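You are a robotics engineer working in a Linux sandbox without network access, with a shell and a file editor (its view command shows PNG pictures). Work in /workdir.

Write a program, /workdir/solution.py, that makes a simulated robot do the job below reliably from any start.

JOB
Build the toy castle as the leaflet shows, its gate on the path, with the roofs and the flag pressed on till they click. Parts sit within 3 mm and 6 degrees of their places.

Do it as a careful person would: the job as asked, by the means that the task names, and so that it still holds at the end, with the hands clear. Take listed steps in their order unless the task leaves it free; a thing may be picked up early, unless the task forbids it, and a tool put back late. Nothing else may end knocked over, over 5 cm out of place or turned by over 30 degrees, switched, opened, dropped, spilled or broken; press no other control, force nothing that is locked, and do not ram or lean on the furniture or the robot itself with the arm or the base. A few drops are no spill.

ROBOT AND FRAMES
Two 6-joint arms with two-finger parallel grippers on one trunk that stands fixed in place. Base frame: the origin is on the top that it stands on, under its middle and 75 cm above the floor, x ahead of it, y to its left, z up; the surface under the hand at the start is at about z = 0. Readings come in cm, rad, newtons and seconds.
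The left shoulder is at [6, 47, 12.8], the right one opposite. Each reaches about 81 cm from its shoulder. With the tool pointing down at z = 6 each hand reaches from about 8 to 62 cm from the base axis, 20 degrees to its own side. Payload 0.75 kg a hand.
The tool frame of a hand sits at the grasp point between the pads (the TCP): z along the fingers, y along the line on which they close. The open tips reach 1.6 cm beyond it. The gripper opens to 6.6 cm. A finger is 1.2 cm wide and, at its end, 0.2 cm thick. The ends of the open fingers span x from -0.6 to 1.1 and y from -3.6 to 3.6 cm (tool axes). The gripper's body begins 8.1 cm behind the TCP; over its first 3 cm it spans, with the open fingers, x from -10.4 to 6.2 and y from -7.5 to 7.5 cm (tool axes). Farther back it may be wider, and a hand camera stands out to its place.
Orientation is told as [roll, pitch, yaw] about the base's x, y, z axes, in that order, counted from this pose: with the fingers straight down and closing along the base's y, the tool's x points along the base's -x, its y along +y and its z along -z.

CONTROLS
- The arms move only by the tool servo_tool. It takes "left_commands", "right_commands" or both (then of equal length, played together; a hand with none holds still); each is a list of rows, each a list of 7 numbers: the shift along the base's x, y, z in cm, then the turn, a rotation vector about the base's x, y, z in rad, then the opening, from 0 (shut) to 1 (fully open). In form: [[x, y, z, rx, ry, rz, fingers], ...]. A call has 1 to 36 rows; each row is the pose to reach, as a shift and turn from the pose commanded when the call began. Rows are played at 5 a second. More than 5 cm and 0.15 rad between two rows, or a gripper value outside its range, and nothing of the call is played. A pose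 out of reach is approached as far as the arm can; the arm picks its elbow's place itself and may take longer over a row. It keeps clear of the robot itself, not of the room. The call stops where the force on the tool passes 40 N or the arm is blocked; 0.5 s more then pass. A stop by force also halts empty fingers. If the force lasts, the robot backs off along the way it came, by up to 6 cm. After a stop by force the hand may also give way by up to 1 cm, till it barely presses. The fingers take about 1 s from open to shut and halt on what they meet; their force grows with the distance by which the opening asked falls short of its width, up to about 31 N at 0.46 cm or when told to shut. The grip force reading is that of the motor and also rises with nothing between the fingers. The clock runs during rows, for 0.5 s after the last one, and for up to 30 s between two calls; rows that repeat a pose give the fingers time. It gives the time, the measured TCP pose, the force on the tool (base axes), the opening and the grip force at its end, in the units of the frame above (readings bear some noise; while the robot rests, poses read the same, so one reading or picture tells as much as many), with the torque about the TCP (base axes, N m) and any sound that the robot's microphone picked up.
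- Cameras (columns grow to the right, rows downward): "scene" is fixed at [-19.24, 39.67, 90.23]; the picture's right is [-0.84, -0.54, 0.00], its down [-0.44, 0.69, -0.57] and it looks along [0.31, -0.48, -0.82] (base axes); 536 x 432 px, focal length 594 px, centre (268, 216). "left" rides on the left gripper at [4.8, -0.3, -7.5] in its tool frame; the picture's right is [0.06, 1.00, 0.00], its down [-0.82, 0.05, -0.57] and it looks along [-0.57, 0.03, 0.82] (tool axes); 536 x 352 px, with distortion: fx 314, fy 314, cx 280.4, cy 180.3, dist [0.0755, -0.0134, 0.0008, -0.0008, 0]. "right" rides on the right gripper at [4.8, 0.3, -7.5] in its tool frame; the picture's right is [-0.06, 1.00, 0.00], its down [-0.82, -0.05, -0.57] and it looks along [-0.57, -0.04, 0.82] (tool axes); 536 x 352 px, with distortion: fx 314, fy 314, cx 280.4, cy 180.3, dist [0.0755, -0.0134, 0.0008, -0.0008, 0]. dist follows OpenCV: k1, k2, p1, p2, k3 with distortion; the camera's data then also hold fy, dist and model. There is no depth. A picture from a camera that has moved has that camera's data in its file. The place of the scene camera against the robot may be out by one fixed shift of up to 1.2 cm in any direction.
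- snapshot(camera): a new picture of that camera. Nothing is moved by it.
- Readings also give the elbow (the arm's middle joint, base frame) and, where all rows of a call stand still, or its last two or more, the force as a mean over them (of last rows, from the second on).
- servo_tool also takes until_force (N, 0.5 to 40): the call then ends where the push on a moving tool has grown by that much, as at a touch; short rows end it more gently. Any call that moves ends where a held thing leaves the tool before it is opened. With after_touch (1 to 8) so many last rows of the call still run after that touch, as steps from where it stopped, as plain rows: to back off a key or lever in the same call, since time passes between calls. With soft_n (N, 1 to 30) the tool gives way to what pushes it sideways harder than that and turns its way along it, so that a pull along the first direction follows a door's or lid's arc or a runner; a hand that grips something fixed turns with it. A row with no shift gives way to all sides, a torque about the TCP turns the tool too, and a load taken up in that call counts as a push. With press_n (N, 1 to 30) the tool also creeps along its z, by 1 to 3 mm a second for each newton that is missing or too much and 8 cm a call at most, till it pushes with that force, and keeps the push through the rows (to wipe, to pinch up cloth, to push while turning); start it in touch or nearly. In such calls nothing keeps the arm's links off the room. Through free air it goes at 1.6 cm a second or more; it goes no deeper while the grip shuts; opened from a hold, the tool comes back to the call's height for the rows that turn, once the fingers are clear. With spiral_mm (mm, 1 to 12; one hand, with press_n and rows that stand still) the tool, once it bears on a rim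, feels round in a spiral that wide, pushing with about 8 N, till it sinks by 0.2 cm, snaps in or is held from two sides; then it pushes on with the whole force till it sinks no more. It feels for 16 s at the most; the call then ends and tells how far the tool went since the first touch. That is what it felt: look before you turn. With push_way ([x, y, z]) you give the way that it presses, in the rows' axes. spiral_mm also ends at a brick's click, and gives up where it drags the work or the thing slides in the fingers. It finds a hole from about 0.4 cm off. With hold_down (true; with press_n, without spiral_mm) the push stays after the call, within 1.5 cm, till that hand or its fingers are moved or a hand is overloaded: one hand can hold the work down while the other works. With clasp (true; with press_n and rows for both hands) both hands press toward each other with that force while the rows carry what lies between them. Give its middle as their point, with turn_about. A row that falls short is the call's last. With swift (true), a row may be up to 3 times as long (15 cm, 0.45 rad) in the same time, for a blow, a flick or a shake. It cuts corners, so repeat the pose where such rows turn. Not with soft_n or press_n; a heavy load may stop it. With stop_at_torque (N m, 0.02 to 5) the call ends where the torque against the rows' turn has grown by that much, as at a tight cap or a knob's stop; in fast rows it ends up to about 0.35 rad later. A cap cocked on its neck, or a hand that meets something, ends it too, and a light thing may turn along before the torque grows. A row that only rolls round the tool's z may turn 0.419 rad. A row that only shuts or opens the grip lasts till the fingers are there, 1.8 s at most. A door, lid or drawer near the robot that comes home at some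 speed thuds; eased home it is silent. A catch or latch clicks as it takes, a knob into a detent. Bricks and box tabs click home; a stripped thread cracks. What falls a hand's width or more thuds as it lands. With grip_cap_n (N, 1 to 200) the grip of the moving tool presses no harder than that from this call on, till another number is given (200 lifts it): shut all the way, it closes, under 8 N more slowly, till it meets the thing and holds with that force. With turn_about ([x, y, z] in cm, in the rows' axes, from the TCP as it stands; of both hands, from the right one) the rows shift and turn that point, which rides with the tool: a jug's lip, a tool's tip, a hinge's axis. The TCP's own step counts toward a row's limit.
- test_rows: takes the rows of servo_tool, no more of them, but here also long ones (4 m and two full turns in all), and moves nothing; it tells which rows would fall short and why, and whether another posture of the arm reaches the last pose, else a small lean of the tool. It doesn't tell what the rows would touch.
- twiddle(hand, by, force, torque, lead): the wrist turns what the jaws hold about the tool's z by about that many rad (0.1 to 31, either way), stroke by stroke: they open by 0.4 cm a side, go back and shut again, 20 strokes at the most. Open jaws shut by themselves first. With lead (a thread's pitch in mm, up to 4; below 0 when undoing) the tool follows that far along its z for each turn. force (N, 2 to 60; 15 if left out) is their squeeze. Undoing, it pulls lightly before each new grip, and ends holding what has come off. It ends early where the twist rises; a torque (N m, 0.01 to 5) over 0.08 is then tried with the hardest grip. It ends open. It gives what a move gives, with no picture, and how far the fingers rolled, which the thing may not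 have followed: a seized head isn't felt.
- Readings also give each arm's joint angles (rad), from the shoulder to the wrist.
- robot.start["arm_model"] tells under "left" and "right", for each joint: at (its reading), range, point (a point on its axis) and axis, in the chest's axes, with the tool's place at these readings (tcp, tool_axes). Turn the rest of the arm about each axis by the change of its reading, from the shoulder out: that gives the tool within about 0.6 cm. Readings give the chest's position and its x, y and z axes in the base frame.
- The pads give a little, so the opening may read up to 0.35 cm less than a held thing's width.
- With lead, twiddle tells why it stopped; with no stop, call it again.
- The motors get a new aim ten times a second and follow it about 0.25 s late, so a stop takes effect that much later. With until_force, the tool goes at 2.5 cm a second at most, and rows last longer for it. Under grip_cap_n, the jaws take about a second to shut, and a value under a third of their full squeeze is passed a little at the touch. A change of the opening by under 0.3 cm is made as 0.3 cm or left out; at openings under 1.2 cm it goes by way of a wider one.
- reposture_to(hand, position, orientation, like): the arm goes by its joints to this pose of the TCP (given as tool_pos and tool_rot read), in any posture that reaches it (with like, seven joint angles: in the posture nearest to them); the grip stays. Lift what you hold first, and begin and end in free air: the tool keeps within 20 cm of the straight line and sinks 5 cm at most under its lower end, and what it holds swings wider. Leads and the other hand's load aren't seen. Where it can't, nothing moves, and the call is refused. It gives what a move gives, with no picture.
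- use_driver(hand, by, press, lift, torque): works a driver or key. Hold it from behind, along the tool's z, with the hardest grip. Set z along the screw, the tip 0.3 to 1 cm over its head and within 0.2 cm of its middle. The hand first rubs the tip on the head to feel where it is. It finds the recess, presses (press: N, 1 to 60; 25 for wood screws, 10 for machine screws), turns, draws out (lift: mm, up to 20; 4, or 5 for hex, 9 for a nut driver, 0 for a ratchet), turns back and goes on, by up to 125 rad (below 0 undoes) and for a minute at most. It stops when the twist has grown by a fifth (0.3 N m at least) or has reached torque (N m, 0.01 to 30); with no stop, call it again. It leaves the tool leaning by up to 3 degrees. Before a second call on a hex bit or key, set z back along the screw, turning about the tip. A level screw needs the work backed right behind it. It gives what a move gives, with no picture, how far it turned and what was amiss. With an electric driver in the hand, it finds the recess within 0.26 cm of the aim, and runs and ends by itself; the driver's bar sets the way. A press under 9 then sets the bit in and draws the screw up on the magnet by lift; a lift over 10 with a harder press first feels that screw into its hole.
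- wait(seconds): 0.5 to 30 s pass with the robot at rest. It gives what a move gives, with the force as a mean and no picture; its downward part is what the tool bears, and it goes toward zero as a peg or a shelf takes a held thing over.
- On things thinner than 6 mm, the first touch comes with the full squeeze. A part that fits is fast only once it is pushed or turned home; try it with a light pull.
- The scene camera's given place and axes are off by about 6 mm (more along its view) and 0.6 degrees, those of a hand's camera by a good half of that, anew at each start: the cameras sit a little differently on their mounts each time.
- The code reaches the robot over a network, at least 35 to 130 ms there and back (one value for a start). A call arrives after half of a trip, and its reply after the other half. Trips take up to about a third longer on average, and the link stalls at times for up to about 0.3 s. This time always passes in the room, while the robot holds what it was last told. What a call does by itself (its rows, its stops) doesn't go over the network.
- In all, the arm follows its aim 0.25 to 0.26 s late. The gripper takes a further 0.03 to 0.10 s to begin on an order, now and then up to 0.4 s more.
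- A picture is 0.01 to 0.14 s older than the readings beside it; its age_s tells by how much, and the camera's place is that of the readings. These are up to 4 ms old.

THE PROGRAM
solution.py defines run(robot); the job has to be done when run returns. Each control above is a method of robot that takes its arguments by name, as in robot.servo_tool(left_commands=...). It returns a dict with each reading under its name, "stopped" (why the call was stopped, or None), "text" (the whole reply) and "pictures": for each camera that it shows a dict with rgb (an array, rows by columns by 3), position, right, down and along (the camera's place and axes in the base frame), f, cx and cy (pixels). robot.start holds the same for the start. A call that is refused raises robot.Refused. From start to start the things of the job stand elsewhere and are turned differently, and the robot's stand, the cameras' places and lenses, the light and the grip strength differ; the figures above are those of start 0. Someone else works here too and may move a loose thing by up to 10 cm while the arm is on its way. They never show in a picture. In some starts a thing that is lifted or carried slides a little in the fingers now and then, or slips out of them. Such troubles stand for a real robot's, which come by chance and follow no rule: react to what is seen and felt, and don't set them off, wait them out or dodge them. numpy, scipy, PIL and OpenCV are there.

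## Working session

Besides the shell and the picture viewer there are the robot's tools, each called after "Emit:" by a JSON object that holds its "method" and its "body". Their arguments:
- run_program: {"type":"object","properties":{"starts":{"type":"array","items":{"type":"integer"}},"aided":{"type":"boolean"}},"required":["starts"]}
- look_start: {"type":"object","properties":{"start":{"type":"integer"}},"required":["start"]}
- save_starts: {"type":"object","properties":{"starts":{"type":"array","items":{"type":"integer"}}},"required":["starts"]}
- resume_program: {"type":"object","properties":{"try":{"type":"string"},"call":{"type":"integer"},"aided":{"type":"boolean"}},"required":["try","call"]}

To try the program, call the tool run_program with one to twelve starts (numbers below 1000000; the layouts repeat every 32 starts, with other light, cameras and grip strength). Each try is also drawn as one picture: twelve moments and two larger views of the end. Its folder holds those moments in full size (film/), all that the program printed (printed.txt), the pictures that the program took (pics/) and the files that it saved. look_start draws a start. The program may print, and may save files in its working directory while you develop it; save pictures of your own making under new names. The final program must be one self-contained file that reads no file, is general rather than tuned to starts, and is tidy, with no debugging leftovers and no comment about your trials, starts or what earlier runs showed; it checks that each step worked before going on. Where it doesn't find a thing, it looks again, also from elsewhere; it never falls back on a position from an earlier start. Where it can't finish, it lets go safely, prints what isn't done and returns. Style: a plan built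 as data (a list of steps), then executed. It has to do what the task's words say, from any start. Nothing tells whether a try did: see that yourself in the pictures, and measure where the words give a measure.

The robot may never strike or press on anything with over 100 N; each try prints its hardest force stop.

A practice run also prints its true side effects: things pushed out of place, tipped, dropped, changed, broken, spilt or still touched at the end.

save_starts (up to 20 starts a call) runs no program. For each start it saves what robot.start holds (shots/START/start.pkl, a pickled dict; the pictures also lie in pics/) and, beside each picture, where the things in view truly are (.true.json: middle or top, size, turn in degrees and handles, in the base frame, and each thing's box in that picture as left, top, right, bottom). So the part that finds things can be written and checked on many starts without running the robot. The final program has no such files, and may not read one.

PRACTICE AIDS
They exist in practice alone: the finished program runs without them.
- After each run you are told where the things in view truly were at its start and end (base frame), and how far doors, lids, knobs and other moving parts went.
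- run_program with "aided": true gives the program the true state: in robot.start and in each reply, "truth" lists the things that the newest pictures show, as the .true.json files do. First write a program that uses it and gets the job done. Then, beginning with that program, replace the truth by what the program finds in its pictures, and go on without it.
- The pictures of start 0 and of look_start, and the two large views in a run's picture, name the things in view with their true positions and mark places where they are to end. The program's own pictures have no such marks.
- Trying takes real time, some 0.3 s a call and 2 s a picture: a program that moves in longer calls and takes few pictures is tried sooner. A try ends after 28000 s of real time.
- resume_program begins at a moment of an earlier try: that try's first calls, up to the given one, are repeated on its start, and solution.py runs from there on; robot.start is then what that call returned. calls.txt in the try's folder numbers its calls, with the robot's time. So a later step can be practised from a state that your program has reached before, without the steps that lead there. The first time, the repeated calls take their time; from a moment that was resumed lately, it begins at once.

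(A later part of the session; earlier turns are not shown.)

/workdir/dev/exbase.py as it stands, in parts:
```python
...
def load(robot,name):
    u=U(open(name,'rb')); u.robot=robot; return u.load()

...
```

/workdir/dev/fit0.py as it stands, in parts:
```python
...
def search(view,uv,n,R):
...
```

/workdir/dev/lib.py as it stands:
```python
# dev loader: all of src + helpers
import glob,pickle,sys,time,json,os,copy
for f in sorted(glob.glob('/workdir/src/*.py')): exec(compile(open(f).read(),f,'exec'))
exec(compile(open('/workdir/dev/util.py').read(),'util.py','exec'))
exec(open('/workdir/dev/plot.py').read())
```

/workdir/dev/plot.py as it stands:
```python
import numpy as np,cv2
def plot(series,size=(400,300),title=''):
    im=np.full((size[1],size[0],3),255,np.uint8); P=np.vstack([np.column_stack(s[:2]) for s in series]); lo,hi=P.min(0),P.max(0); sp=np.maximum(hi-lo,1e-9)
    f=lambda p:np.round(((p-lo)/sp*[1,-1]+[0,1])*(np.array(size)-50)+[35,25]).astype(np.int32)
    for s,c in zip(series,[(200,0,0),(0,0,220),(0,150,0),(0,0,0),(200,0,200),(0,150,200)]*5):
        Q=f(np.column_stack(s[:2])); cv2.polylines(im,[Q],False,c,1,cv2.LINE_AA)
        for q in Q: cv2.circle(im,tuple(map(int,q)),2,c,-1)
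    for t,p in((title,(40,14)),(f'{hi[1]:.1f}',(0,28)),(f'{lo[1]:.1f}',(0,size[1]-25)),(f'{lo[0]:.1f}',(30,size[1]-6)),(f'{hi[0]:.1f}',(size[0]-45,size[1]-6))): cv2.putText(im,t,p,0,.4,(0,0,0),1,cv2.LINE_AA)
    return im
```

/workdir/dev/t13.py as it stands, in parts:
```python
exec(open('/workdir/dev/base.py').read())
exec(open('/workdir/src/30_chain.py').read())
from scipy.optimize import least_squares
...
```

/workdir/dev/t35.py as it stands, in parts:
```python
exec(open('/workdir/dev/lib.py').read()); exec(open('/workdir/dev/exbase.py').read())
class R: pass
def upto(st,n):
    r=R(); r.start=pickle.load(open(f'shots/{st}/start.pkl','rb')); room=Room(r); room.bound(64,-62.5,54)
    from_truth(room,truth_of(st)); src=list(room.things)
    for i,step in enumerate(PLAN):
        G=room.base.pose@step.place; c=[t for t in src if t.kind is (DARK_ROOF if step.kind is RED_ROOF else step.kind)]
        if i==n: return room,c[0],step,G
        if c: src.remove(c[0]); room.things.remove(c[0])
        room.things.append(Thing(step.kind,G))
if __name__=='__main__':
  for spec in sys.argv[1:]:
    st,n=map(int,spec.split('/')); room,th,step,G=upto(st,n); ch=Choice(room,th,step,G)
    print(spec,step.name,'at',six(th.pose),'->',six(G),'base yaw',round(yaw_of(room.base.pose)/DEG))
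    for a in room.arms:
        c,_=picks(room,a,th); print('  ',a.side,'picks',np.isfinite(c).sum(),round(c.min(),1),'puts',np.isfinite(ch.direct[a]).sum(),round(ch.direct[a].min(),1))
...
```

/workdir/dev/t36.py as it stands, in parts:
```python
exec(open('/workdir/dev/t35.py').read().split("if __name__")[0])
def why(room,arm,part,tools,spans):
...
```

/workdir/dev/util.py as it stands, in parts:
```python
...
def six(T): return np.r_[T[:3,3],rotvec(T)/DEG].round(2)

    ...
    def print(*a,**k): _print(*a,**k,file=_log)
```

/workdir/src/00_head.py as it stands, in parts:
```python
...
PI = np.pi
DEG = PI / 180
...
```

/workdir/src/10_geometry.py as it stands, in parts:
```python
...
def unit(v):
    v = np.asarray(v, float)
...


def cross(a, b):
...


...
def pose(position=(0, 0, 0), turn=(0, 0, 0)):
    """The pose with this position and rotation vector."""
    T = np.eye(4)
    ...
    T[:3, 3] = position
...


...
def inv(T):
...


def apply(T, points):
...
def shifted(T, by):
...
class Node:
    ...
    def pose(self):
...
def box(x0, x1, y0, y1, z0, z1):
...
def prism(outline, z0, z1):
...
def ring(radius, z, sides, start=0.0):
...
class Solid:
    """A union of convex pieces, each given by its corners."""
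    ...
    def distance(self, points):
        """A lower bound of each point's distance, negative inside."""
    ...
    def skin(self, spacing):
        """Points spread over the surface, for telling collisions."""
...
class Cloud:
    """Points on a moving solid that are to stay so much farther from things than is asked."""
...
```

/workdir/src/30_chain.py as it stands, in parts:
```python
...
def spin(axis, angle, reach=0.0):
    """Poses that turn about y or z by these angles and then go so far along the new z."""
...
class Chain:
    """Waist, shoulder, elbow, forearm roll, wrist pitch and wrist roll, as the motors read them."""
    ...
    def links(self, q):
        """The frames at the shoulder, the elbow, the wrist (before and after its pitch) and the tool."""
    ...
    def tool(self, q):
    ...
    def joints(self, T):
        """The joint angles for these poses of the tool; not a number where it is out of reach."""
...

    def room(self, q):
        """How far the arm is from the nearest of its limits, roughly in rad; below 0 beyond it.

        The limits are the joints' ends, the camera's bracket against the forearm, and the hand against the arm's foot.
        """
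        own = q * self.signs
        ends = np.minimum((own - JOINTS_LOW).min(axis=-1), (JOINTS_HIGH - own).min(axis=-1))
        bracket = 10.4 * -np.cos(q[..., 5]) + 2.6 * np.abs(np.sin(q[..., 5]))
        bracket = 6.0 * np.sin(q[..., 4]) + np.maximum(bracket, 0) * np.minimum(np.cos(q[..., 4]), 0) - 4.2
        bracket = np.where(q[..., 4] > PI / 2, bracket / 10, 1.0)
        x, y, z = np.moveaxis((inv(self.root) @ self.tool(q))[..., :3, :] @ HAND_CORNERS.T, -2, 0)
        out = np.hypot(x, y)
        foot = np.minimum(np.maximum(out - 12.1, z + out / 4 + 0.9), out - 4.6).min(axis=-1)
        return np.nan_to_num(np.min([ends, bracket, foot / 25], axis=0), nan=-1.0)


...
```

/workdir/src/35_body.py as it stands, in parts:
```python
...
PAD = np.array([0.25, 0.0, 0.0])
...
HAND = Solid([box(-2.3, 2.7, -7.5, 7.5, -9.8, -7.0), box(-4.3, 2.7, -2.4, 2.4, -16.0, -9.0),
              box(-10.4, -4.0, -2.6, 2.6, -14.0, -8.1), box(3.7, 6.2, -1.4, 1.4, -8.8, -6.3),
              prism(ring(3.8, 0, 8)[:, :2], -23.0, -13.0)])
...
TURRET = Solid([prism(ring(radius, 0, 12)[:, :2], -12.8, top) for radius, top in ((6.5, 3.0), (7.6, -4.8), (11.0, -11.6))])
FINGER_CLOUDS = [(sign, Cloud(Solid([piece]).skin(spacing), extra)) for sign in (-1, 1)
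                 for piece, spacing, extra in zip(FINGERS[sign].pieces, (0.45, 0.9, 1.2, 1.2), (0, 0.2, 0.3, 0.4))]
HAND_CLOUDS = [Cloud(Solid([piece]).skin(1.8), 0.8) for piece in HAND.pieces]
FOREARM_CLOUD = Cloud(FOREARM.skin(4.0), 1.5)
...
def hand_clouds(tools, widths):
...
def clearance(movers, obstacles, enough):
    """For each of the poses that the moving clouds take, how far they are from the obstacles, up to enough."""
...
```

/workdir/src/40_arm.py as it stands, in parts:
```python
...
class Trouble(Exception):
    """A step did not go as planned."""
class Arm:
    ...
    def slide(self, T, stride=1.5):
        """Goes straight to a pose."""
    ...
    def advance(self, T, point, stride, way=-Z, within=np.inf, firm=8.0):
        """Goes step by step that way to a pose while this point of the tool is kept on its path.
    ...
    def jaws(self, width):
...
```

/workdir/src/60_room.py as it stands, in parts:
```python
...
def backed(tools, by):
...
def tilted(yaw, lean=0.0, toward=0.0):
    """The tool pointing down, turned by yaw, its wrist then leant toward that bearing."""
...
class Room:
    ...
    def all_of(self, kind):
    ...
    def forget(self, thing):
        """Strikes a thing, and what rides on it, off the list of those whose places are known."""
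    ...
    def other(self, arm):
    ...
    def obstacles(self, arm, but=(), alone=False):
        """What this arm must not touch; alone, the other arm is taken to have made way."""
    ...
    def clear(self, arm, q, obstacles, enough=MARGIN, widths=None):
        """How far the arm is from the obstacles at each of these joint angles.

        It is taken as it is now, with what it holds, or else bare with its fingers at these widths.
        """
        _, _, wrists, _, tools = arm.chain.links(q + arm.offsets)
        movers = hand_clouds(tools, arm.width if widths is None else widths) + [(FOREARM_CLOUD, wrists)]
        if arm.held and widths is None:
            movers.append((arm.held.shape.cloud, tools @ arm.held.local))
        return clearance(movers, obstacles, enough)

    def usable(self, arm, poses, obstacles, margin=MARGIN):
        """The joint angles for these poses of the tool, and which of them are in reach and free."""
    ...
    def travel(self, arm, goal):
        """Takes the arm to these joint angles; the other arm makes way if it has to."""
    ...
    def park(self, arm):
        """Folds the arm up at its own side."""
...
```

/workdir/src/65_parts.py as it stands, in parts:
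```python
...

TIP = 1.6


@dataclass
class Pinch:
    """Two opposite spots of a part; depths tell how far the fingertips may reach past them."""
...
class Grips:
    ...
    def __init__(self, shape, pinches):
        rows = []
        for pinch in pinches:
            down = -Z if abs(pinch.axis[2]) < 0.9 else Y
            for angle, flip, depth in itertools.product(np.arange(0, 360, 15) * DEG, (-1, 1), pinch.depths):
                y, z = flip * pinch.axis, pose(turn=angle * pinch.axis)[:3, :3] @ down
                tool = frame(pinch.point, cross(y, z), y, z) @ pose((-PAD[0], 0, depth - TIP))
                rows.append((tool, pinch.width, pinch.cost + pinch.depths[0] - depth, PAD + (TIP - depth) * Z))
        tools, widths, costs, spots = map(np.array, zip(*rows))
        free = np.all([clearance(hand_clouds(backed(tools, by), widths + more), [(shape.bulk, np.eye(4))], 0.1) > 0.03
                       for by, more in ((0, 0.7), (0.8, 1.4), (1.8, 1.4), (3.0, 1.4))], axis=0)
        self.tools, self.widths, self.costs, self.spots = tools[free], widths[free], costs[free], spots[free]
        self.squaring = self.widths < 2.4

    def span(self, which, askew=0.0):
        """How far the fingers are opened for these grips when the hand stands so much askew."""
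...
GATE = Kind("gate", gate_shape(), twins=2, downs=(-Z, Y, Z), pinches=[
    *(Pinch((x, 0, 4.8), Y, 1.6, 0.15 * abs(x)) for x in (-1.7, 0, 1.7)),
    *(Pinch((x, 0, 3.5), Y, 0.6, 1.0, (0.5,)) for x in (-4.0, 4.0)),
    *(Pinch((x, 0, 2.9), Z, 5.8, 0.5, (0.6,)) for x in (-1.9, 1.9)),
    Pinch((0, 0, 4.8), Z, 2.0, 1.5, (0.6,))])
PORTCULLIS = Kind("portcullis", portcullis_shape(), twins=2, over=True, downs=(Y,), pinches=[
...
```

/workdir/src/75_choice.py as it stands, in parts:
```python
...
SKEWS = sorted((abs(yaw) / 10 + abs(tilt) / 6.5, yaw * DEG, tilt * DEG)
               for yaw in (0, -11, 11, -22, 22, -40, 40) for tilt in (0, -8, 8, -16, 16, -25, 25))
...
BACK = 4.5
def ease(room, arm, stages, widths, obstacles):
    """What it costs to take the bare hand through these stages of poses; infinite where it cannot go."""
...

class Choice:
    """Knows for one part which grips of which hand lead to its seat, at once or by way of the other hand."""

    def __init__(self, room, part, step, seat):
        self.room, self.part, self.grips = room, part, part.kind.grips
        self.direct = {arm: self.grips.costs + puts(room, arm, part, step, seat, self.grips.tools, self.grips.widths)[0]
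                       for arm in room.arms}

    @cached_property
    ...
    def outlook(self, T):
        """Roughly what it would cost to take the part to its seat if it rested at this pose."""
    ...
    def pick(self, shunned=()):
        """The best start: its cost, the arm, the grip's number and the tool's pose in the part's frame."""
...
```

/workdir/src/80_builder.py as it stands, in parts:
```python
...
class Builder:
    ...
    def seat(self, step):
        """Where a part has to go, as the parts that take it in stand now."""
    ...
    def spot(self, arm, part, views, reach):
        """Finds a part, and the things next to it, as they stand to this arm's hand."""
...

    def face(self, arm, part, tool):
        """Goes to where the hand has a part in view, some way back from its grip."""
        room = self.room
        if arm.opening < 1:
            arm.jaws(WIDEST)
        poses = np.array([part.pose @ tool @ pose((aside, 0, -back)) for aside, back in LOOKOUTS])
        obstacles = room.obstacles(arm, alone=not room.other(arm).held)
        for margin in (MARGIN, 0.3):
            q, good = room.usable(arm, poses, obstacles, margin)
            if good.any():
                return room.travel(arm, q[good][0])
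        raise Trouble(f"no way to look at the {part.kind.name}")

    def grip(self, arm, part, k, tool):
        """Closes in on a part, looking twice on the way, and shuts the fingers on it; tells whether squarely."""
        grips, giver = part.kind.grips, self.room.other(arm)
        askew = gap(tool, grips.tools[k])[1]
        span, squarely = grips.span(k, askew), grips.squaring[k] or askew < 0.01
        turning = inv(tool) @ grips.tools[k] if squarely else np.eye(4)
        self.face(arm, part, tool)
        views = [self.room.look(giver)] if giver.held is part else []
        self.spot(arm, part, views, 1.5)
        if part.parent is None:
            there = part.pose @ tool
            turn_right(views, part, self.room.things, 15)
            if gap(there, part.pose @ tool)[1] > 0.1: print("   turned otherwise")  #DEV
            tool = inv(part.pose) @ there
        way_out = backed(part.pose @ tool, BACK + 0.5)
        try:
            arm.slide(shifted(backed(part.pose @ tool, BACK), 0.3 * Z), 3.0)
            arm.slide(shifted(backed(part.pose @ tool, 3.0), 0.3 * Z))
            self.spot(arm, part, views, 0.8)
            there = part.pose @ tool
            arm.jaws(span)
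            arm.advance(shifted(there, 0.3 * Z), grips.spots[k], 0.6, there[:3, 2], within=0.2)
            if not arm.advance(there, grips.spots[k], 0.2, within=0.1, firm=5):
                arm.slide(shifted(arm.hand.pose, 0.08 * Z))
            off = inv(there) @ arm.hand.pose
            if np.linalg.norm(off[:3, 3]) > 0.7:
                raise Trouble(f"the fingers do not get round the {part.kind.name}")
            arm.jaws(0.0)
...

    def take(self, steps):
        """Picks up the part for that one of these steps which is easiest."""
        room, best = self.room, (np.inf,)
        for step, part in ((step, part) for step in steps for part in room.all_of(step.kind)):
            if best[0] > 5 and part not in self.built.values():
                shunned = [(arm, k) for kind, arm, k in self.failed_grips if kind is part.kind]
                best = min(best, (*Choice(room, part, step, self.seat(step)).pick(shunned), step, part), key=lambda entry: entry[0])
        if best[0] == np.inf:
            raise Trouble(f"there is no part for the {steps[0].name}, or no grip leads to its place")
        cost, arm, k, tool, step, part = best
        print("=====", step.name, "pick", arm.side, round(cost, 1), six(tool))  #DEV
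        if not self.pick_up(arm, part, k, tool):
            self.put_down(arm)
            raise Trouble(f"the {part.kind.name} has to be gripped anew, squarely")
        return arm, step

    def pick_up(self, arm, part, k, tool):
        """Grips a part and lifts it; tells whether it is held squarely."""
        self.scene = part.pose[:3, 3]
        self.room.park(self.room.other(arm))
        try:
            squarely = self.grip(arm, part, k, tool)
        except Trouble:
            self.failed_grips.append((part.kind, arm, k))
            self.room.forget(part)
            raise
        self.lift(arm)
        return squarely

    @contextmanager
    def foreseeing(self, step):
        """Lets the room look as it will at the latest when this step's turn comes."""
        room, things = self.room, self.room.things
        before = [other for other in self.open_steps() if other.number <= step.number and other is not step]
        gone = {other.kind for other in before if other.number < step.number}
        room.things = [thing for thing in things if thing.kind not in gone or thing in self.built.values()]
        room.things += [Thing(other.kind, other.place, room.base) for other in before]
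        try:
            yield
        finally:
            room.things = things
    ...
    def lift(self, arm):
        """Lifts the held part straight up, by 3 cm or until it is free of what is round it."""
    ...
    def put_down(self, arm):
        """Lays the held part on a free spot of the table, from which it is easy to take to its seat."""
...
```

```bash
cd /workdir; cat > dev/t48.py <<'E'
exec(open('/workdir/dev/lib.py').read())
import re
m,cp,ca,out=pickle.load(open('/workdir/runs/030_start24/rows.pkl','rb'))
C=Chain({'arm_model':m,'chest position':cp,'chest axes':ca},'right')
def first(t):
    f=re.search(r'\(row (\d+): ([^;]*); short by (\S+) cm and (\S+) rad',t)
    return 99 if f is None else int(f[1])-1 if 'body' in f[2] and float(f[4])<.3 else -1
rows=np.array([first(o[3]) for o in out]).reshape(2,-1)
if __name__=='__main__':
  both=(rows>8).all(0)&(rows<99).all(0); print((rows==99).sum(1),both.sum(),np.percentile((rows[1]-rows[0])[both]*.25,[0,10,50,90,100]))
  for j in (0,1):
    mid=np.array([(o[1][i]+o[1][i-1])/2 for o,i in zip(out[350*j:],rows[j]) if 8<i<99]); print(np.percentile(C.room(mid)*25,[1,5,25,50,75,95,99]).round(2))
E
python3 dev/t48.py
```

```text
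[29 78] 257 [-3.5  -0.25  1.    2.25  3.  ]
[-1.85 -1.47 -0.71 -0.25  0.24  1.1   1.64]
[-3.02 -2.64 -1.63 -0.88 -0.32  0.35  1.02]
```

```bash
cd /workdir; cat > dev/t49.py <<'E'
exec(open('/workdir/dev/t48.py').read().split("if __name__")[0])
Q=[];W=[]
for j in (0,1):
    for o,i in zip(out[350*j:],rows[j]):
        if 8<i<99: Q.append((o[1][i]+o[1][i-1])/2); W.append(o[2])
Q=np.array(Q);W=np.array(W)
T=shifted(C.tool(Q),-C.root[:3,3]*(1,1,0))
cl=hand_clouds(T,W)
PP=[c.points@np.swapaxes(p[:,:3,:3],1,2)+p[:,None,:3,3] for c,p in cl]
P=np.concatenate(PP,1); grp=np.concatenate([[k]*p.shape[1] for k,p in enumerate(PP)]); g=np.where(grp<8,grp%4,grp-4)
LOC=np.concatenate([c.points for c,p in cl])
def obst(P,a,b,c,H,s):
    d=np.stack([np.abs(P[...,0])-a+c,np.abs(P[...,1])-b+c],-1); h=np.linalg.norm(np.maximum(d,0),axis=-1)+np.minimum(d.max(-1),0)-c
    h=h+s*(P[...,2]-5)
    z=P[...,2]-H; return np.where((h>0)&(z>0),np.hypot(h,z),np.maximum(h,z))
keep=np.isin(g,(0,1,2,4,6,7)); P,g,LOC=P[:,keep],g[keep],LOC[keep]
def model(p,full=False):
    ex=np.array([0,p[6],p[7],0,p[8],0,p[9],p[10]])[g]; d=obst(P,*p[:5])-p[5]-ex
    return d if full else d.min(1)
if __name__=='__main__':
  r=least_squares(lambda p:np.r_[model(p),.3*p[6:]],[10,9,6,7,0,1,0,0,0,0,0],loss='soft_l1',f_scale=.2); e=model(r.x); print(r.x.round(2),np.percentile(e,[1,5,25,50,75,95,99]).round(2))
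  k=model(r.x,True).argmin(1); near=P[np.arange(len(P)),k]; print(np.bincount(g[k]))
  f=g[k]<3; b=np.degrees(np.arctan2(near[:,1],near[:,0])); rr=np.hypot(near[:,0],near[:,1])
  for z in range(-1,10): print(z,' '.join((f'{np.median(rr[w]):5.1f}/{np.std(rr[w]):3.1f}' if (w:=f&(abs(b-c)<7.5)&(abs(near[:,2]-z-.5)<.5)).any() else ' '*9) for c in range(-15,120,15)))
E
python3 dev/t49.py
```

```text
[  -2789.09   -2789.53   -2790.66 -348872.79    -859.59  348880.81       0.         0.         0.         0.         0.  ] [-0.   -0.   -0.   -0.    0.    0.    0.01]
[276 117  89   0  45   0  12  30]
-1                                                                                          
0                                                                                          
1                                                                                          
2                                                                                          
3                                                                                          
4                                                                                          
5                                                                                          
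6                                                                                          
7  12.4/1.7  11.3/1.1  12.0/1.4  12.1/1.1  12.0/0.7  12.1/1.8  11.0/1.6  11.8/1.8  12.9/0.7
8                                                                                          
9                                                                                          
```

```bash
cd /workdir; cat > dev/t50.py <<'E'
exec(open('/workdir/dev/t49.py').read().split("if __name__=='__main__':\n  r=")[0])
def obst(P,a,b,c,H,L):
    d=np.stack([np.abs(P[...,0])-a+c,np.abs(P[...,1])-b+c],-1); h=np.linalg.norm(np.maximum(d,0),axis=-1)+np.minimum(d.max(-1),0)-c
    z=np.maximum(P[...,2]-H,L-P[...,2]); return np.where((h>0)&(z>0),np.hypot(h,z),np.maximum(h,z))
for x0 in([10,9,6,7,0.1,1],[8,8,3,6,4,3]):
  r=least_squares(lambda p:np.r_[model(p),.3*p[6:]],x0+[0]*5,loss='soft_l1',f_scale=.2,bounds=([4,4,0,0,-3,0]+[-3]*5,[14,14,14,12,8,6]+[3]*5)); e=model(r.x); print(r.x.round(2),np.percentile(e,[1,5,25,50,75,95,99]).round(2))
k=model(r.x,True).argmin(1); near=P[np.arange(len(P)),k]; print(np.bincount(g[k]))
f=g[k]<3; b=np.degrees(np.arctan2(near[:,1],near[:,0])); rr=np.hypot(near[:,0],near[:,1])
for z in range(0,10): print(z,' '.join((f'{np.median(rr[w]):5.1f}/{np.std(rr[w]):3.1f}' if (w:=f&(abs(b-c)<7.5)&(abs(near[:,2]-z-.5)<.5)).any() else ' '*9) for c in range(-15,120,15)))
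for gg in np.unique(g): 
    w=g[k]==gg
    if w.any(): print(gg,w.sum(),np.percentile(e[w],[5,50,95]).round(2))
E
python3 dev/t50.py
```

```text
[10.71  9.88  7.56  8.63  3.75  0.   -0.08 -0.11 -0.32 -0.25 -0.62] [-0.46 -0.35 -0.14 -0.02  0.13  0.47  0.93]
[10.71  9.88  7.56  8.63  3.75  0.   -0.07 -0.13 -0.33 -0.25 -0.64] [-0.45 -0.35 -0.14 -0.02  0.13  0.47  0.94]
[271 150  55   0  43   0  13  37]
0                                                                                          
1                                                                                          
2                                                                                          
3  11.4/0.0  10.5/0.1  11.0/0.1  11.4/0.1  11.4/0.1  11.1/0.2                              
4            10.7/0.1  11.0/0.0  11.4/0.1  11.3/0.1  11.0/0.0  10.4/0.0            11.0/0.0
5            10.6/0.4  10.8/0.2  11.6/0.1  11.5/0.2  11.0/0.1  10.1/0.0            11.1/0.0
6  11.0/0.1  10.6/0.1  10.9/0.2  11.3/0.1  11.4/0.1  10.8/0.1  10.2/0.2  10.5/0.0          
7  11.2/0.3  10.5/0.2  11.1/0.2  11.4/0.1  11.5/0.3  10.8/0.2  10.2/0.2  10.5/0.0          
8  11.1/0.2  10.6/0.2  11.0/0.3  11.4/0.2  11.3/0.2  10.9/0.2  10.1/0.2  10.4/0.3  11.0/0.0
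9  11.2/0.0                                          11.5/0.2            10.5/0.3  11.3/0.0
0 271 [-0.27 -0.02  0.36]
1 150 [-0.27 -0.03  0.55]
2 55 [-0.34  0.    0.43]
4 43 [-0.44  0.    0.45]
6 13 [-0.53  0.16  0.21]
7 37 [-0.44  0.02  0.62]
```

```bash
cd /workdir; python3 - <<'E'
p='src/30_chain.py'; s=open(p).read()
old=s[s.index('    def room(self, q):'):]
new='''    def room(self, q):
        """How far the joint that is nearest to a limit still has to go; below 0 beyond it."""
        own = q * self.signs
        room = np.minimum((own - JOINTS_LOW).min(axis=-1), (JOINTS_HIGH - own).min(axis=-1))
        bracket = 10.4 * -np.cos(q[..., 5]) + 2.6 * np.abs(np.sin(q[..., 5]))
        bracket = 6.0 * np.sin(q[..., 4]) + np.maximum(bracket, 0) * np.minimum(np.cos(q[..., 4]), 0) - 4.2
        return np.nan_to_num(np.minimum(room, np.where(q[..., 4] > PI / 2, bracket / 10, 1.0)), nan=-1.0)


JOINTS_LOW = np.array([-1.15, -1.7, 0.55, -2.6, 0.25, -3.0])
JOINTS_HIGH = np.array([1.34, 1.17, 2.9, 2.6, 2.13, 3.0])
'''
open(p,'w').write(s.replace(old,new))
p='src/35_body.py'; s=open(p).read()
s=s.replace('''FINGER_CLOUDS = [''','''FORBIDDEN = Solid([prism(np.vstack([ring(7.9, 0, 16, PI / 16)[:, :2] + (x, y) for x in (-3.3, 3.3) for y in (-2.5, 2.5)]), -9.8, -3.7)])
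FINGER_CLOUDS = [''')
open(p,'w').write(s)
p='src/60_room.py'; s=open(p).read()
s=s.replace('''        It is taken as it is now, with what it holds, or else bare with its fingers at these widths.
        """
        _, _, wrists, _, tools = arm.chain.links(q + arm.offsets)
        movers = hand_clouds(tools, arm.width if widths is None else widths) + [(FOREARM_CLOUD, wrists)]
        if arm.held and widths is None:
            movers.append((arm.held.shape.cloud, tools @ arm.held.local))
        return clearance(movers, obstacles, enough)
''','''        It is taken as it is now, with what it holds, or else bare with its fingers at these widths.
        Going by its own readings, the robot also keeps the hand out of a zone round the arm's foot.
        """
        _, _, wrists, _, tools = arm.chain.links(q + arm.offsets)
        held = [(arm.held.shape.cloud, tools @ arm.held.local)] if arm.held and widths is None else []
        widths = arm.width if widths is None else widths
        allowed = clearance(hand_clouds(arm.chain.tool(q), widths), [(FORBIDDEN, arm.chain.root)], enough)
        return np.minimum(allowed, clearance(hand_clouds(tools, widths) + held + [(FOREARM_CLOUD, wrists)], obstacles, enough))
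''')
open(p,'w').write(s)
E
sed -n 1,246p src/10_geometry.py | grep -n "def prism" -A8; cat > dev/t51.py <<'E'
exec(open('/workdir/dev/t49.py').read().split("if __name__=='__main__':\n  r=")[0])
d=clearance(hand_clouds(C.tool(Q),W),[(FORBIDDEN,C.root)],5); print(np.percentile(d,[1,25,50,75,95,99,100]).round(2))
good,bad,ok,info,_=pickle.load(open('dev/self.pkl','rb')); k=(info[:,3]<.3); mid=((good+bad)/2)[k]; mid=mid[C.room(mid)>0.02]
d=clearance(hand_clouds(C.tool(mid),6.6),[(FORBIDDEN,C.root),(TURRET,C.root)],5); print(np.percentile(d,[1,25,50,75,95,99,100]).round(2))
for i in np.argsort(-d)[:8]: print(d[i].round(1),mid[i].round(2),(C.tool(mid[i])[:3,3]-C.root[:3,3]*(1,1,0)).round(1))
E
python3 dev/t51.py
```

```text
130:def prism(outline, z0, z1):
131-    return np.array([(x, y, z) for x, y in outline for z in (z0, z1)], float)
132-
133-
134-def plate(outline, y0, y1):
135-    return np.array([(x, y, z) for x, z in outline for y in (y0, y1)], float)
136-
137-
138-def ring(radius, z, sides, start=0.0):
[-2.05 -0.74 -0.54 -0.4  -0.23  0.19  0.64]
[-2.37 -0.62 -0.44 -0.31 -0.02  0.29  0.66]
0.7 [ 1.29  0.31  2.27  0.28  1.67 -1.98] [-1.5 14.5  5.7]
0.6 [ 1.21  0.38  2.29  0.13  1.61 -0.7 ] [ 2.  12.6  3.3]
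0.6 [ 1.24 -0.14  2.41  0.34  1.53  0.36] [-2.1 14.6  9. ]
0.6 [1.22 0.04 2.37 0.32 1.56 1.26] [-1.2 14.6  7.4]
0.4 [-0.84  0.14  2.43  0.28  1.72  0.85] [10.  -3.   8.7]
0.3 [ 0.9  -0.23  2.48  0.13  1.58  1.57] [4.  9.4 9.2]
0.3 [ 1.29 -0.51  2.57  0.32  1.27 -1.69] [-2.  14.8  9.1]
0.3 [ 0.23 -0.06  2.4   0.32  1.55 -0.4 ] [11.2  9.1  8.4]
```

```bash
cd /workdir; export OMP_NUM_THREADS=1; sed -i 's/for x in (-3.3, 3.3) for y in (-2.5, 2.5)/for x in (-12, 3.3) for y in (-2.6, 2.6)/' src/35_body.py; python3 dev/t51.py | head -4; python3 dev/t17.py 22 30 24 7 9 2>&1 | cut -c1-200; cat > dev/t52.py <<'E'
exec(open('/workdir/dev/t35.py').read().split("if __name__")[0])
def why(room,arm,part):
    grips=part.kind.grips; up=part.pose[2,:3]; rows=[]
    obs=room.obstacles(arm,[part],alone=True)
    for extra,yaw,tilt in SKEWS:
        if abs(yaw)>part.kind.play: continue
        tools=grips.tools; spots=tools[:,:3,3]+(tools[:,:3,:3]@grips.spots[:,:,None])[...,0]
        askew=np.tile(np.eye(4),(len(tools),1,1)); askew[:,:3,:3]=Rotation.from_rotvec(yaw*up+tilt*unit(cross(tools[:,:3,1],up))).as_matrix()
        tools=shifted(askew@shifted(tools,-spots),spots); there=part.pose@tools; spans=grips.span(np.arange(len(tools)),np.hypot(yaw,tilt))
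        st=np.array([there,backed(there,BACK/2),backed(there,BACK),shifted(there,3*Z)]); q=arm.joints(st); spare=arm.chain.room(q).min(0)
        for k in np.flatnonzero((spare>-0.03)&(there[:,2,2]<-.1)):
            cl=[min(room.clear(arm,q[:,k],[o],2,spans[k])) for o in obs]; j=int(np.argmin(cl))
            own=clearance(hand_clouds(tools[k:k+1],spans[k]),[(part.shape.bulk,np.eye(4))],.3)[0]
            nm=next((t.kind.name for t in room.things if obs[j][0] is t.shape.bulk),j)
            rows.append((min(cl[j],own-.22,(spare[k]-.025)*20),round(yaw/DEG),round(tilt/DEG),round(spare[k],3),nm,round(cl[j],2),round(own,2),round(np.degrees(np.arccos(-there[k,2,2]))),grips.widths[k],spots[k].round(1).tolist()))
    for r in sorted(rows,key=lambda r:-r[0])[:8]: print('  ',arm.side,np.round(r[0],2),*r[1:])
if __name__=='__main__':
  for spec in sys.argv[1:]:
    st,n=map(int,spec.split('/')); room,th,step,G=upto(st,n); print(spec)
    for a in room.arms: why(room,a,th)
E
python3 dev/t52.py 24/7 13/5
```

```text
[-2.05 -0.77 -0.57 -0.43 -0.23  0.1   0.54]
[-2.44 -0.66 -0.46 -0.32 -0.02  0.24  0.64]
0.6 [ 1.21  0.38  2.29  0.13  1.61 -0.7 ] [ 2.  12.6  3.3]
0.6 [ 1.29  0.31  2.27  0.28  1.67 -1.98] [-1.5 14.5  5.7]
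22 L0.8    L1.4    L1.8    R1.1    R0.8    R>~18.8 R4.2    L1.6    L3.1    L1.1    R4.3     9
30 L2.1    L1.9    L0.0    R0.2    R0.5    R0.0    R1.3    R1.7    L2.5    L2.4    ----     5
24 L0.8    L0.0    L1.2    R4.4    R4.5    L~8.9(1) R5.4    ----(inf) L2.3    L1.0    R>5.9    14
 7 L1.1    L0.4    L0.0    R0.4    R5.0    R0.7    R2.5    L1.0    L0.7    L1.2    R>~8.5   9
 9 L>8.1   L1.0    L1.9    R2.6    R0.0    ----    R1.6    L0.6    L2.3    L1.9    R~5.8    8
24/7
   left -0.3 -22 -8 0.023 0 -0.3 0.3 47 5.2 [0.9, -0.0, 0.7]
   left -0.3 22 8 0.024 0 -0.3 0.3 47 5.2 [0.4, -0.8, 0.7]
   left -0.3 -11 8 0.016 0 -0.3 0.3 46 5.2 [0.9, -0.0, 0.6]
   left -0.3 11 8 0.01 0 -0.3 0.3 46 5.2 [0.4, -0.8, 0.7]
   left -0.34 -22 8 0.112 0 -0.34 0.3 59 5.2 [0.9, -0.0, 0.6]
   left -0.34 -22 8 0.049 0 -0.34 0.06 59 5.2 [-0.9, 0.0, 0.6]
   left -0.35 -11 8 0.009 0 -0.35 0.3 60 5.2 [-0.9, 0.0, 0.6]
   left -0.35 -11 8 0.027 0 -0.35 0.3 60 5.2 [0.9, -0.0, 0.6]
   right -2.44 0 -8 -0.028 short tower -2.44 0.3 75 5.2 [0.0, 0.0, 0.5]
   right -2.63 0 25 -0.027 short tower -2.63 0.3 76 5.2 [0.0, 0.0, 0.5]
   right -2.7 -11 25 -0.015 tall tower -2.7 0.3 74 5.2 [0.5, -0.8, 0.7]
   right -2.71 0 -25 -0.013 short tower -2.71 0.3 76 5.2 [0.5, -0.8, 0.7]
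   right -2.73 -11 -16 -0.026 short tower -2.73 0.3 77 5.2 [0.5, -0.8, 0.7]
   right -2.74 -11 8 -0.02 short tower -2.74 0.3 74 5.2 [0.5, -0.8, 0.7]
   right -2.76 -11 25 -0.026 tall tower -2.76 0.3 79 5.2 [0.4, -0.8, 0.6]
   right -2.77 0 -16 -0.029 tall tower -2.77 0.3 76 5.2 [0.0, 0.0, 0.5]
13/5/workdir/dev/t52.py:15: RuntimeWarning: invalid value encountered in arccos
  rows.append((min(cl[j],own-.22,(spare[k]-.025)*20),round(yaw/DEG),round(tilt/DEG),round(spare[k],3),nm,round(cl[j],2),round(own,2),round(np.degrees(np.arccos(-there[k,2,2]))),grips.widths[k],spots[k].round(1).tolist()))
Traceback (most recent call last):
  File "/workdir/dev/t52.py", line 20, in <module>
    for a in room.arms: why(room,a,th)
                        ~~~^^^^^^^^^^^
  File "/workdir/dev/t52.py", line 15, in why
    rows.append((min(cl[j],own-.22,(spare[k]-.025)*20),round(yaw/DEG),round(tilt/DEG),round(spare[k],3),nm,round(cl[j],2),round(own,2),round(np.degrees(np.arccos(-there[k,2,2]))),grips.widths[k],spots[k].round(1).tolist()))
                                                                                                                                       ~~~~~^^^^^^^^^^^^^^^^^^^^^^^^^^^^^^^^^^^^^^
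ValueError: cannot convert float NaN to integer
```

```bash
cd /workdir; export OMP_NUM_THREADS=1; python3 - <<'E'
p='src/35_body.py'; s=open(p).read()
s=s.replace("box(3.7, 6.2, -1.4, 1.4, -8.8, -6.3)","box(3.7, 6.1, -1.4, 1.4, -8.8, -6.7)")
s=s.replace("HAND_CLOUDS = [Cloud(Solid([piece]).skin(1.8), 0.8) for piece in HAND.pieces]","HAND_CLOUDS = [Cloud(Solid([piece]).skin(spacing), extra)\n               for piece, spacing, extra in zip(HAND.pieces, (1.5, 1.8, 1.8, 0.8, 1.8), (0.6, 0.8, 0.8, 0.3, 0.8))]")
open(p,'w').write(s)
p='src/65_parts.py'; s=open(p).read()
s=s.replace("itertools.product(np.arange(0, 360, 15) * DEG, (-1, 1), pinch.depths)","itertools.product(LEANS, (-1, 1), pinch.depths)")
s=s.replace("TIP = 1.6\n","TIP = 1.6\nLEANS = np.array([*range(0, 360, 15), -52, 52]) * DEG\n")
open(p,'w').write(s)
E
sed -i 's/np.arccos(-there\[k,2,2\])/np.arccos(min(1,-there[k,2,2]))/' dev/t52.py; python3 dev/t52.py 24/7 13/5 9/5 30/10 2>&1 | grep -v "right -2"; ls runs | grep -E "start(9|41|73|105|13|45|77)$"
```

```text
24/7
   left 0.08 -11 0 0.035 0 0.16 0.3 52 5.2 [0.9, -0.0, 0.7]
   left 0.08 -22 0 0.063 0 0.16 0.3 52 5.2 [0.9, -0.0, 0.7]
   left 0.01 -22 0 0.033 0 0.01 0.3 52 5.2 [0.0, 0.0, 0.5]
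   left -0.09 22 0 0.033 short tower -0.09 0.3 52 5.2 [0.0, 0.0, 0.5]
   left -0.11 -22 0 0.027 0 -0.11 0.3 52 5.2 [0.0, 0.0, 0.5]
   left -0.12 22 0 0.028 short tower -0.12 0.3 52 5.2 [0.0, 0.0, 0.5]
   left -0.3 -22 -8 0.023 0 -0.3 0.3 47 5.2 [0.9, -0.0, 0.7]
   left -0.3 22 8 0.024 0 -0.3 0.3 47 5.2 [0.4, -0.8, 0.7]
13/5
   right -0.24 -22 0 0.192 portcullis -0.1 -0.02 0 5.8 [-1.9, 0.0, 2.9]
   right -0.29 -22 0 0.249 leaflet -0.13 -0.07 15 5.8 [1.9, 0.0, 2.9]
   right -0.31 -11 0 0.385 board -0.31 0.29 0 5.8 [-1.9, 0.0, 2.9]
   right -0.31 -11 0 0.728 board -0.31 0.29 0 5.8 [-1.9, 0.0, 2.9]
   right -0.32 -22 0 0.123 board -0.04 -0.1 15 5.8 [-1.9, 0.0, 2.9]
   right -0.32 -22 0 0.425 leaflet -0.13 -0.1 15 5.8 [1.9, 0.0, 2.9]
   right -0.32 -11 0 0.277 board -0.32 0.28 15 5.8 [-1.9, 0.0, 2.9]
   right -0.32 -22 -8 0.306 0 -0.32 -0.05 8 5.8 [-1.9, 0.0, 2.9]
9/5
   right -0.01 -11 0 0.235 0 -0.01 0.24 30 5.8 [-1.9, 0.0, 2.9]
   right -0.1 -11 0 0.158 0 -0.01 0.12 45 5.8 [1.9, 0.0, 2.9]
   right -0.11 0 0 0.402 0 -0.11 0.3 30 5.8 [-1.9, 0.0, 2.9]
   right -0.17 0 0 0.312 0 -0.17 0.3 30 5.8 [-1.9, 0.0, 2.9]
   right -0.26 -22 0 0.3 board -0.09 -0.04 15 5.8 [-1.9, 0.0, 2.9]
   right -0.3 -22 0 0.156 portcullis -0.29 -0.08 30 5.8 [-1.9, 0.0, 2.9]
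   right -0.31 11 0 0.267 0 -0.31 0.26 15 5.8 [-1.9, 0.0, 2.9]
   right -0.31 11 0 0.274 0 -0.31 0.26 15 5.8 [-1.9, 0.0, 2.9]
30/10
   right 0.04 40 0 0.127 0 0.04 0.3 45 1.3 [0.0, 0.0, 0.6]
   right -0.1 40 0 0.125 0 -0.1 0.3 45 1.3 [0.0, 0.0, 0.6]
   right -0.1 40 0 0.147 0 -0.1 0.3 38 0.48 [0.0, 0.0, 2.2]
   right -0.14 0 16 0.044 0 -0.14 0.3 16 0.48 [0.0, 0.0, 2.2]
   right -0.14 0 -16 0.069 0 -0.14 0.3 16 0.48 [0.0, 0.0, 2.2]
   right -0.16 11 -8 0.046 0 -0.16 0.3 8 0.48 [0.0, 0.0, 2.2]
   right -0.17 11 8 0.018 0 -0.17 0.3 8 0.48 [0.0, 0.0, 2.2]
   right -0.18 -11 -16 0.096 0 -0.18 0.3 16 0.48 [0.0, 0.0, 2.2]
019_start41
024_start73
026_start105
```

```bash
cd /workdir; rm -f view/a.png; python3 dev/grid.py view/a.png 3 0.8 shots/13/pics/000_scene.png shots/13/pics/000_right.png shots/13/pics/000_left.png; cat dev/grid.py | head -20
```

```text
import sys,cv2,numpy as np
out=sys.argv[1]; nc=int(sys.argv[2]); sc=float(sys.argv[3]); fs=sys.argv[4:]
ims=[]
for f in fs:
    im=cv2.imread(f)
    if im.shape[0]==352: im=im[::-1,::-1].copy()
    im=cv2.resize(im,None,fx=sc,fy=sc,interpolation=cv2.INTER_CUBIC if sc>1 else cv2.INTER_AREA)
    if not f.endswith('jpg'): cv2.putText(im,f.split('/')[-1][:-4],(3,14),0,0.5,(0,255,255),1)
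    ims.append(im)
h=max(i.shape[0] for i in ims); w=max(i.shape[1] for i in ims)
ims=[cv2.copyMakeBorder(i,0,h-i.shape[0],0,w-i.shape[1],0) for i in ims]
while len(ims)%nc: ims.append(ims[0]*0)
cv2.imwrite(out,np.vstack([np.hstack(ims[i:i+nc]) for i in range(0,len(ims),nc)]))
```

View /workdir/view/a.png

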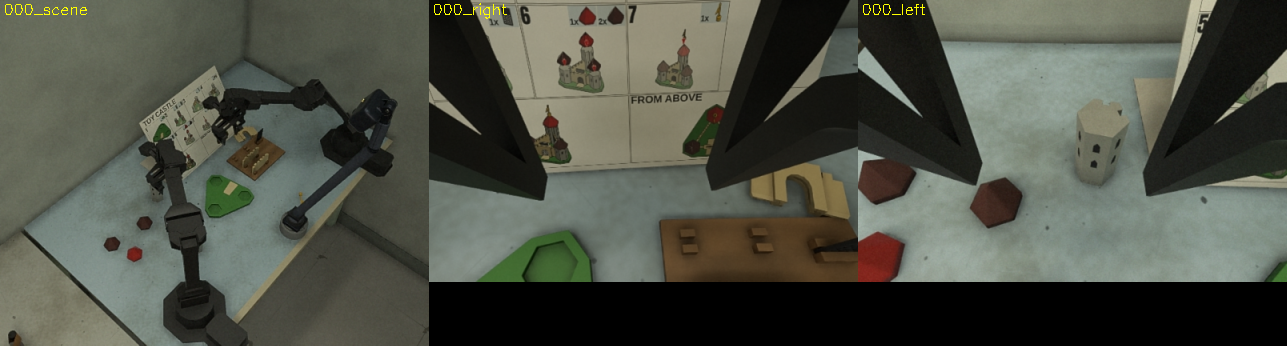

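```bash
cd /workdir; export OMP_NUM_THREADS=1; python3 - <<'E'
p='src/65_parts.py'; s=open(p).read()
s=s.replace('''    Pinch((0, 0, 4.8), Z, 2.0, 1.5, (0.6,))])''','''    *(Pinch((x, 0, 1.7), X, 3.5, 1.0, (0.5,)) for x in (-3.05, 3.05)),
    Pinch((0, 0, 4.8), Z, 2.0, 1.5, (0.6,))])''')
open(p,'w').write(s)
p='src/75_choice.py'; s=open(p).read()
s=s.replace('''class Choice:''','''def nudges(room, arm, part):
    """Ways to push a part aside with the shut fingertips: the cost, the tool's first pose and how far it goes."""
    count, tip, obstacles = 1500, PAD + TIP * Z, room.obstacles(arm, [part], alone=True)
    bearings, lengths, *angles = room.random.uniform((-PI, 4, -PI, 0, -PI), (PI, 9, PI, 0.8, PI), (count, 5)).T
    ways, body = spin("z", bearings)[:, :3, 0], apply(part.pose, part.shape.body)
    tools = np.array([tilted(*some) for some in zip(*angles)])
    heights = max(apply(part.pose, part.shape.solid.corners)[:, 2].min(), 0) + 0.2 + 0.5 * np.sin(angles[1])
    tools = shifted(tools, body.mean(axis=0) * (1, 1, 0) + np.outer(heights, Z) - tools[:, :3, :3] @ tip)
    which = np.arange(count)
    while len(which):
        tools[which] = shifted(tools[which], -0.5 * ways[which])
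        which = which[np.min([clearance(hand_clouds(backed(tools[which], by), 0.0), [(part.shape.bulk, part.pose)], 0.6)
                              for by in (0, BACK / 2, BACK)], axis=0) < 0.6]
    ways *= lengths[:, None]
    stages = [shifted(tools, share * ways) for share in (0, 0.33, 0.66, 1)]
    costs = ease(room, arm, stages + [backed(stages[0], BACK), backed(stages[-1], BACK)], np.zeros(count), obstacles)
    costs += part.shape.bulk.distance(apply(inv(part.pose), tools[:, :3, :3] @ tip + tools[:, :3, 3]))
    for share in (0.33, 0.66, 1):
        moved = shifted(np.tile(part.pose, (count, 1, 1)), share * ways + 0.3 * Z)
        costs[clearance([(part.shape.cloud, moved)], obstacles, 0.2) < 0.1] = np.inf
    return [(costs[k], tools[k], ways[k]) for k in np.argsort(costs)[:np.isfinite(costs).sum()]]


class Choice:''')
open(p,'w').write(s)
p='src/80_builder.py'; s=open(p).read()
old=s[s.index('    def take(self, steps):'):s.index('    def pick_up(self')]
new='''    def take(self, steps):
        """Picks up the part for that one of these steps which is easiest."""
        room, options = self.room, []
        for step, part in ((step, part) for step in steps for part in room.all_of(step.kind)):
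            if all(option[0] > 5 for option in options) and part not in self.built.values():
                shunned = [(arm, k) for kind, arm, k in self.failed_grips if kind is part.kind]
                options.append((*Choice(room, part, step, self.seat(step)).pick(shunned), step, part))
        if not options:
            raise Trouble(f"there is no part for the {steps[0].name}")
        cost, arm, k, tool, step, part = min(options, key=lambda option: option[0])
        if cost == np.inf or part.parent is None and sum(kind is part.kind for kind, _, _ in self.failed_grips) > 2:
            self.failed_grips.clear()
            self.nudge(step, part)
            raise Trouble(f"the {part.kind.name} could not be gripped where it was")
        print("=====", step.name, "pick", arm.side, round(cost, 1), six(tool))  #DEV
        if not self.pick_up(arm, part, k, tool):
            self.put_down(arm)
            raise Trouble(f"the {part.kind.name} has to be gripped anew, squarely")
        return arm, step

    def nudge(self, step, part):
        """Pushes a part along the table to where it is easier to grip."""
        room, choice, tip = self.room, Choice(self.room, part, step, self.seat(step)), PAD + TIP * Z
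        options = [(cost + min(choice.outlook(shifted(part.pose, way)), 30), arm, inv(part.pose) @ start, way)
                   for arm in room.arms for cost, start, way in nudges(room, arm, part)[:16]]
        self.scene = part.pose[:3, 3]
        if options:
            cost, arm, tool, way = min(options, key=lambda option: option[0])
            print("===== nudge", part.kind.name, arm.side, round(cost, 1), six(part.pose @ tool), way.round(1))  #DEV
            room.park(room.other(arm))
            try:
                self.face(arm, part, part.pose @ tool)
                self.spot(arm, part, [], 1.5)
                start = part.pose @ tool
                arm.jaws(0.0)
                room.travel(arm, arm.joints(backed(start, BACK)))
                if arm.advance(start, tip, 0.6, start[:3, 2], firm=5):
                    arm.advance(shifted(start, way), tip, 0.6, unit(way), firm=5)
                arm.slide(backed(arm.hand.pose, BACK))
            finally:
                room.forget(part)

'''
s=s.replace(old,new)
s=s.replace('''    def face(self, arm, part, tool):
        """Goes to where the hand has a part in view, some way back from its grip."""''','''    def face(self, arm, part, there):
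        """Goes to where the hand has a part in view, some way back from this pose."""''')
s=s.replace("poses = np.array([part.pose @ tool @ pose((aside, 0, -back))","poses = np.array([there @ pose((aside, 0, -back))")
s=s.replace("        self.face(arm, part, tool)\n","        self.face(arm, part, part.pose @ tool)\n")
s=s.replace('''        way_out = backed(part.pose @ tool, BACK + 0.5)
        try:
''','''        way_out = backed(part.pose @ tool, BACK + 0.5)
        way_in = arm.joints(np.array([way_out, backed(part.pose @ tool, 3.0)]))
        if self.room.clear(arm, way_in, self.room.obstacles(arm, [part], alone=True), 0.3).min() < 0.1:
            arm.jaws(span)
        try:
''')
s=s.replace('''        self.lift(arm)
        return squarely
''','''        self.failed_grips.clear()
        self.lift(arm)
        return squarely
''')
open(p,'w').write(s)
E
cat > dev/t53.py <<'E'
exec(open('/workdir/dev/t35.py').read().split("if __name__")[0])
for spec in sys.argv[1:]:
    st,n=map(int,spec.split('/')); room,th,step,G=upto(st,n); t0=time.time(); ch=Choice(room,th,step,G); print(spec,ch.pick()[:1],round(time.time()-t0,1))
    for a in room.arms:
        N=nudges(room,a,th); t1=time.time(); o=[(c+min(ch.outlook(shifted(th.pose,w)),30),c,six(T),w.round(1)) for c,T,w in N[:16]]
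        print('  ',a.side,len(N),round(time.time()-t1,1),*[f'\n     {x[0]:.1f} {x[1]:.1f} {x[2]} {x[3]}' for x in sorted(o,key=lambda x:x[0])[:2]])
    print(round(time.time()-t0,1))
E
python3 dev/t53.py 13/5 9/5 30/10 24/7 22/5
```

```text
13/5 (inf,) 0.5
   left 0 0.0
   right 0 0.0
7.3
9/5 (inf,) 0.4
   left 0 0.0
   right 0 0.0
6.9
30/10 (np.float64(36.150955469586535),) 2.5
   left 0 0.0
   right 30 0.1 
     32.1 2.1 [  14.93  -33.4     1.77  -27.45 -154.01   29.74] [-3.9  0.9  0. ] 
     32.4 2.4 [   7.86  -30.07    1.84  -58.38 -152.78   22.59] [ 6.1 -4.9  0. ]
10.7
24/7 (np.float64(11.491366963312014),) 0.5
   left 0 0.0
   right 0 0.0
2.8
22/5 (np.float64(15.865058594620363),) 1.1
   left 0 0.0
   right 1 0.0 
     32.8 2.8 [ 11.89 -32.78   1.68 122.3  -69.6   -2.69] [-5.6  1.   0. ]
9.6
```

```bash
cd /workdir; export OMP_NUM_THREADS=1; python3 dev/t52.py 13/5 9/5 | head -20; cat > dev/t54.py <<'E'
exec(open('/workdir/dev/t35.py').read().split("if __name__")[0])
print(np.unique(GATE.grips.widths,return_counts=True))
for st in (13,9):
    room,th,step,G=upto(st,5); arm=room.arms[1]
    for o in room.obstacles(arm,[th],alone=True):
        c=clearance([(th.shape.cloud,shifted(th.pose,.3*Z)[None])],[o],3)[0]
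        if c<3: print(st,next((t.kind.name for t in room.things if o[0] is t.shape.bulk),'?'),round(c,2))
for st in (73,105):
    import re
    run='024' if st==73 else '026'
    print([l for l in open(f'runs/{run}_start{st}/log.txt') if 'gate' in l and ('note' in l or '=====' in l)], six(th.pose))
E
python3 dev/t54.py
```

```text
13/5
   right -0.24 -22 0 0.192 portcullis -0.1 -0.02 0 5.8 [-1.9, 0.0, 2.9]
   right -0.29 -22 0 0.249 leaflet -0.13 -0.07 15 5.8 [1.9, 0.0, 2.9]
   right -0.31 -11 0 0.385 board -0.31 0.29 0 5.8 [-1.9, 0.0, 2.9]
   right -0.31 -11 0 0.728 board -0.31 0.29 0 5.8 [-1.9, 0.0, 2.9]
   right -0.32 -22 0 0.123 board -0.04 -0.1 15 5.8 [-1.9, 0.0, 2.9]
   right -0.32 -22 0 0.425 leaflet -0.13 -0.1 15 5.8 [1.9, 0.0, 2.9]
   right -0.32 -11 0 0.277 board -0.32 0.28 15 5.8 [-1.9, 0.0, 2.9]
   right -0.32 -22 -8 0.306 0 -0.32 -0.05 8 5.8 [-1.9, 0.0, 2.9]
9/5
   right -0.01 -11 0 0.235 0 -0.01 0.24 30 5.8 [-1.9, 0.0, 2.9]
   right -0.1 -11 0 0.158 0 -0.01 0.12 45 5.8 [1.9, 0.0, 2.9]
   right -0.11 0 0 0.402 0 -0.11 0.3 30 5.8 [-1.9, 0.0, 2.9]
   right -0.17 0 0 0.312 0 -0.17 0.3 30 5.8 [-1.9, 0.0, 2.9]
   right -0.26 -22 0 0.3 board -0.09 -0.04 15 5.8 [-1.9, 0.0, 2.9]
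   right -0.3 -22 0 0.156 portcullis -0.29 -0.08 30 5.8 [-1.9, 0.0, 2.9]
   right -0.31 11 0 0.267 0 -0.31 0.26 15 5.8 [-1.9, 0.0, 2.9]
   right -0.31 11 0 0.274 0 -0.31 0.26 15 5.8 [-1.9, 0.0, 2.9]
(array([0.6, 1.6, 5.8]), array([ 56, 142, 104]))
13 ? 0.3
13 leaflet -0.04
13 board -0.1
9 ? 0.3
9 ? 1.99
9 board -0.1
['  note [ 22. -46.] 0.87 lead inf gate [ 18.53 -46.4    0.89 -55.4   85.99 -84.03] views 31\n', '===== gate pick right 4.8 [ -2.18  -0.99   2.9   29.58 110.4  110.4 ]\n'] [ 24.99 -48.29   0.8   57.43 -85.15 -85.15]
['  note [ 21. -50.] 0.83 lead inf gate [ 18.59 -46.46   0.87 -55.2   86.14 -83.82] views 31\n', '===== gate pick right 4.6 [ -2.18  -0.99   2.9   29.58 110.4  110.4 ]\n'] [ 24.99 -48.29   0.8   57.43 -85.15 -85.15]
```

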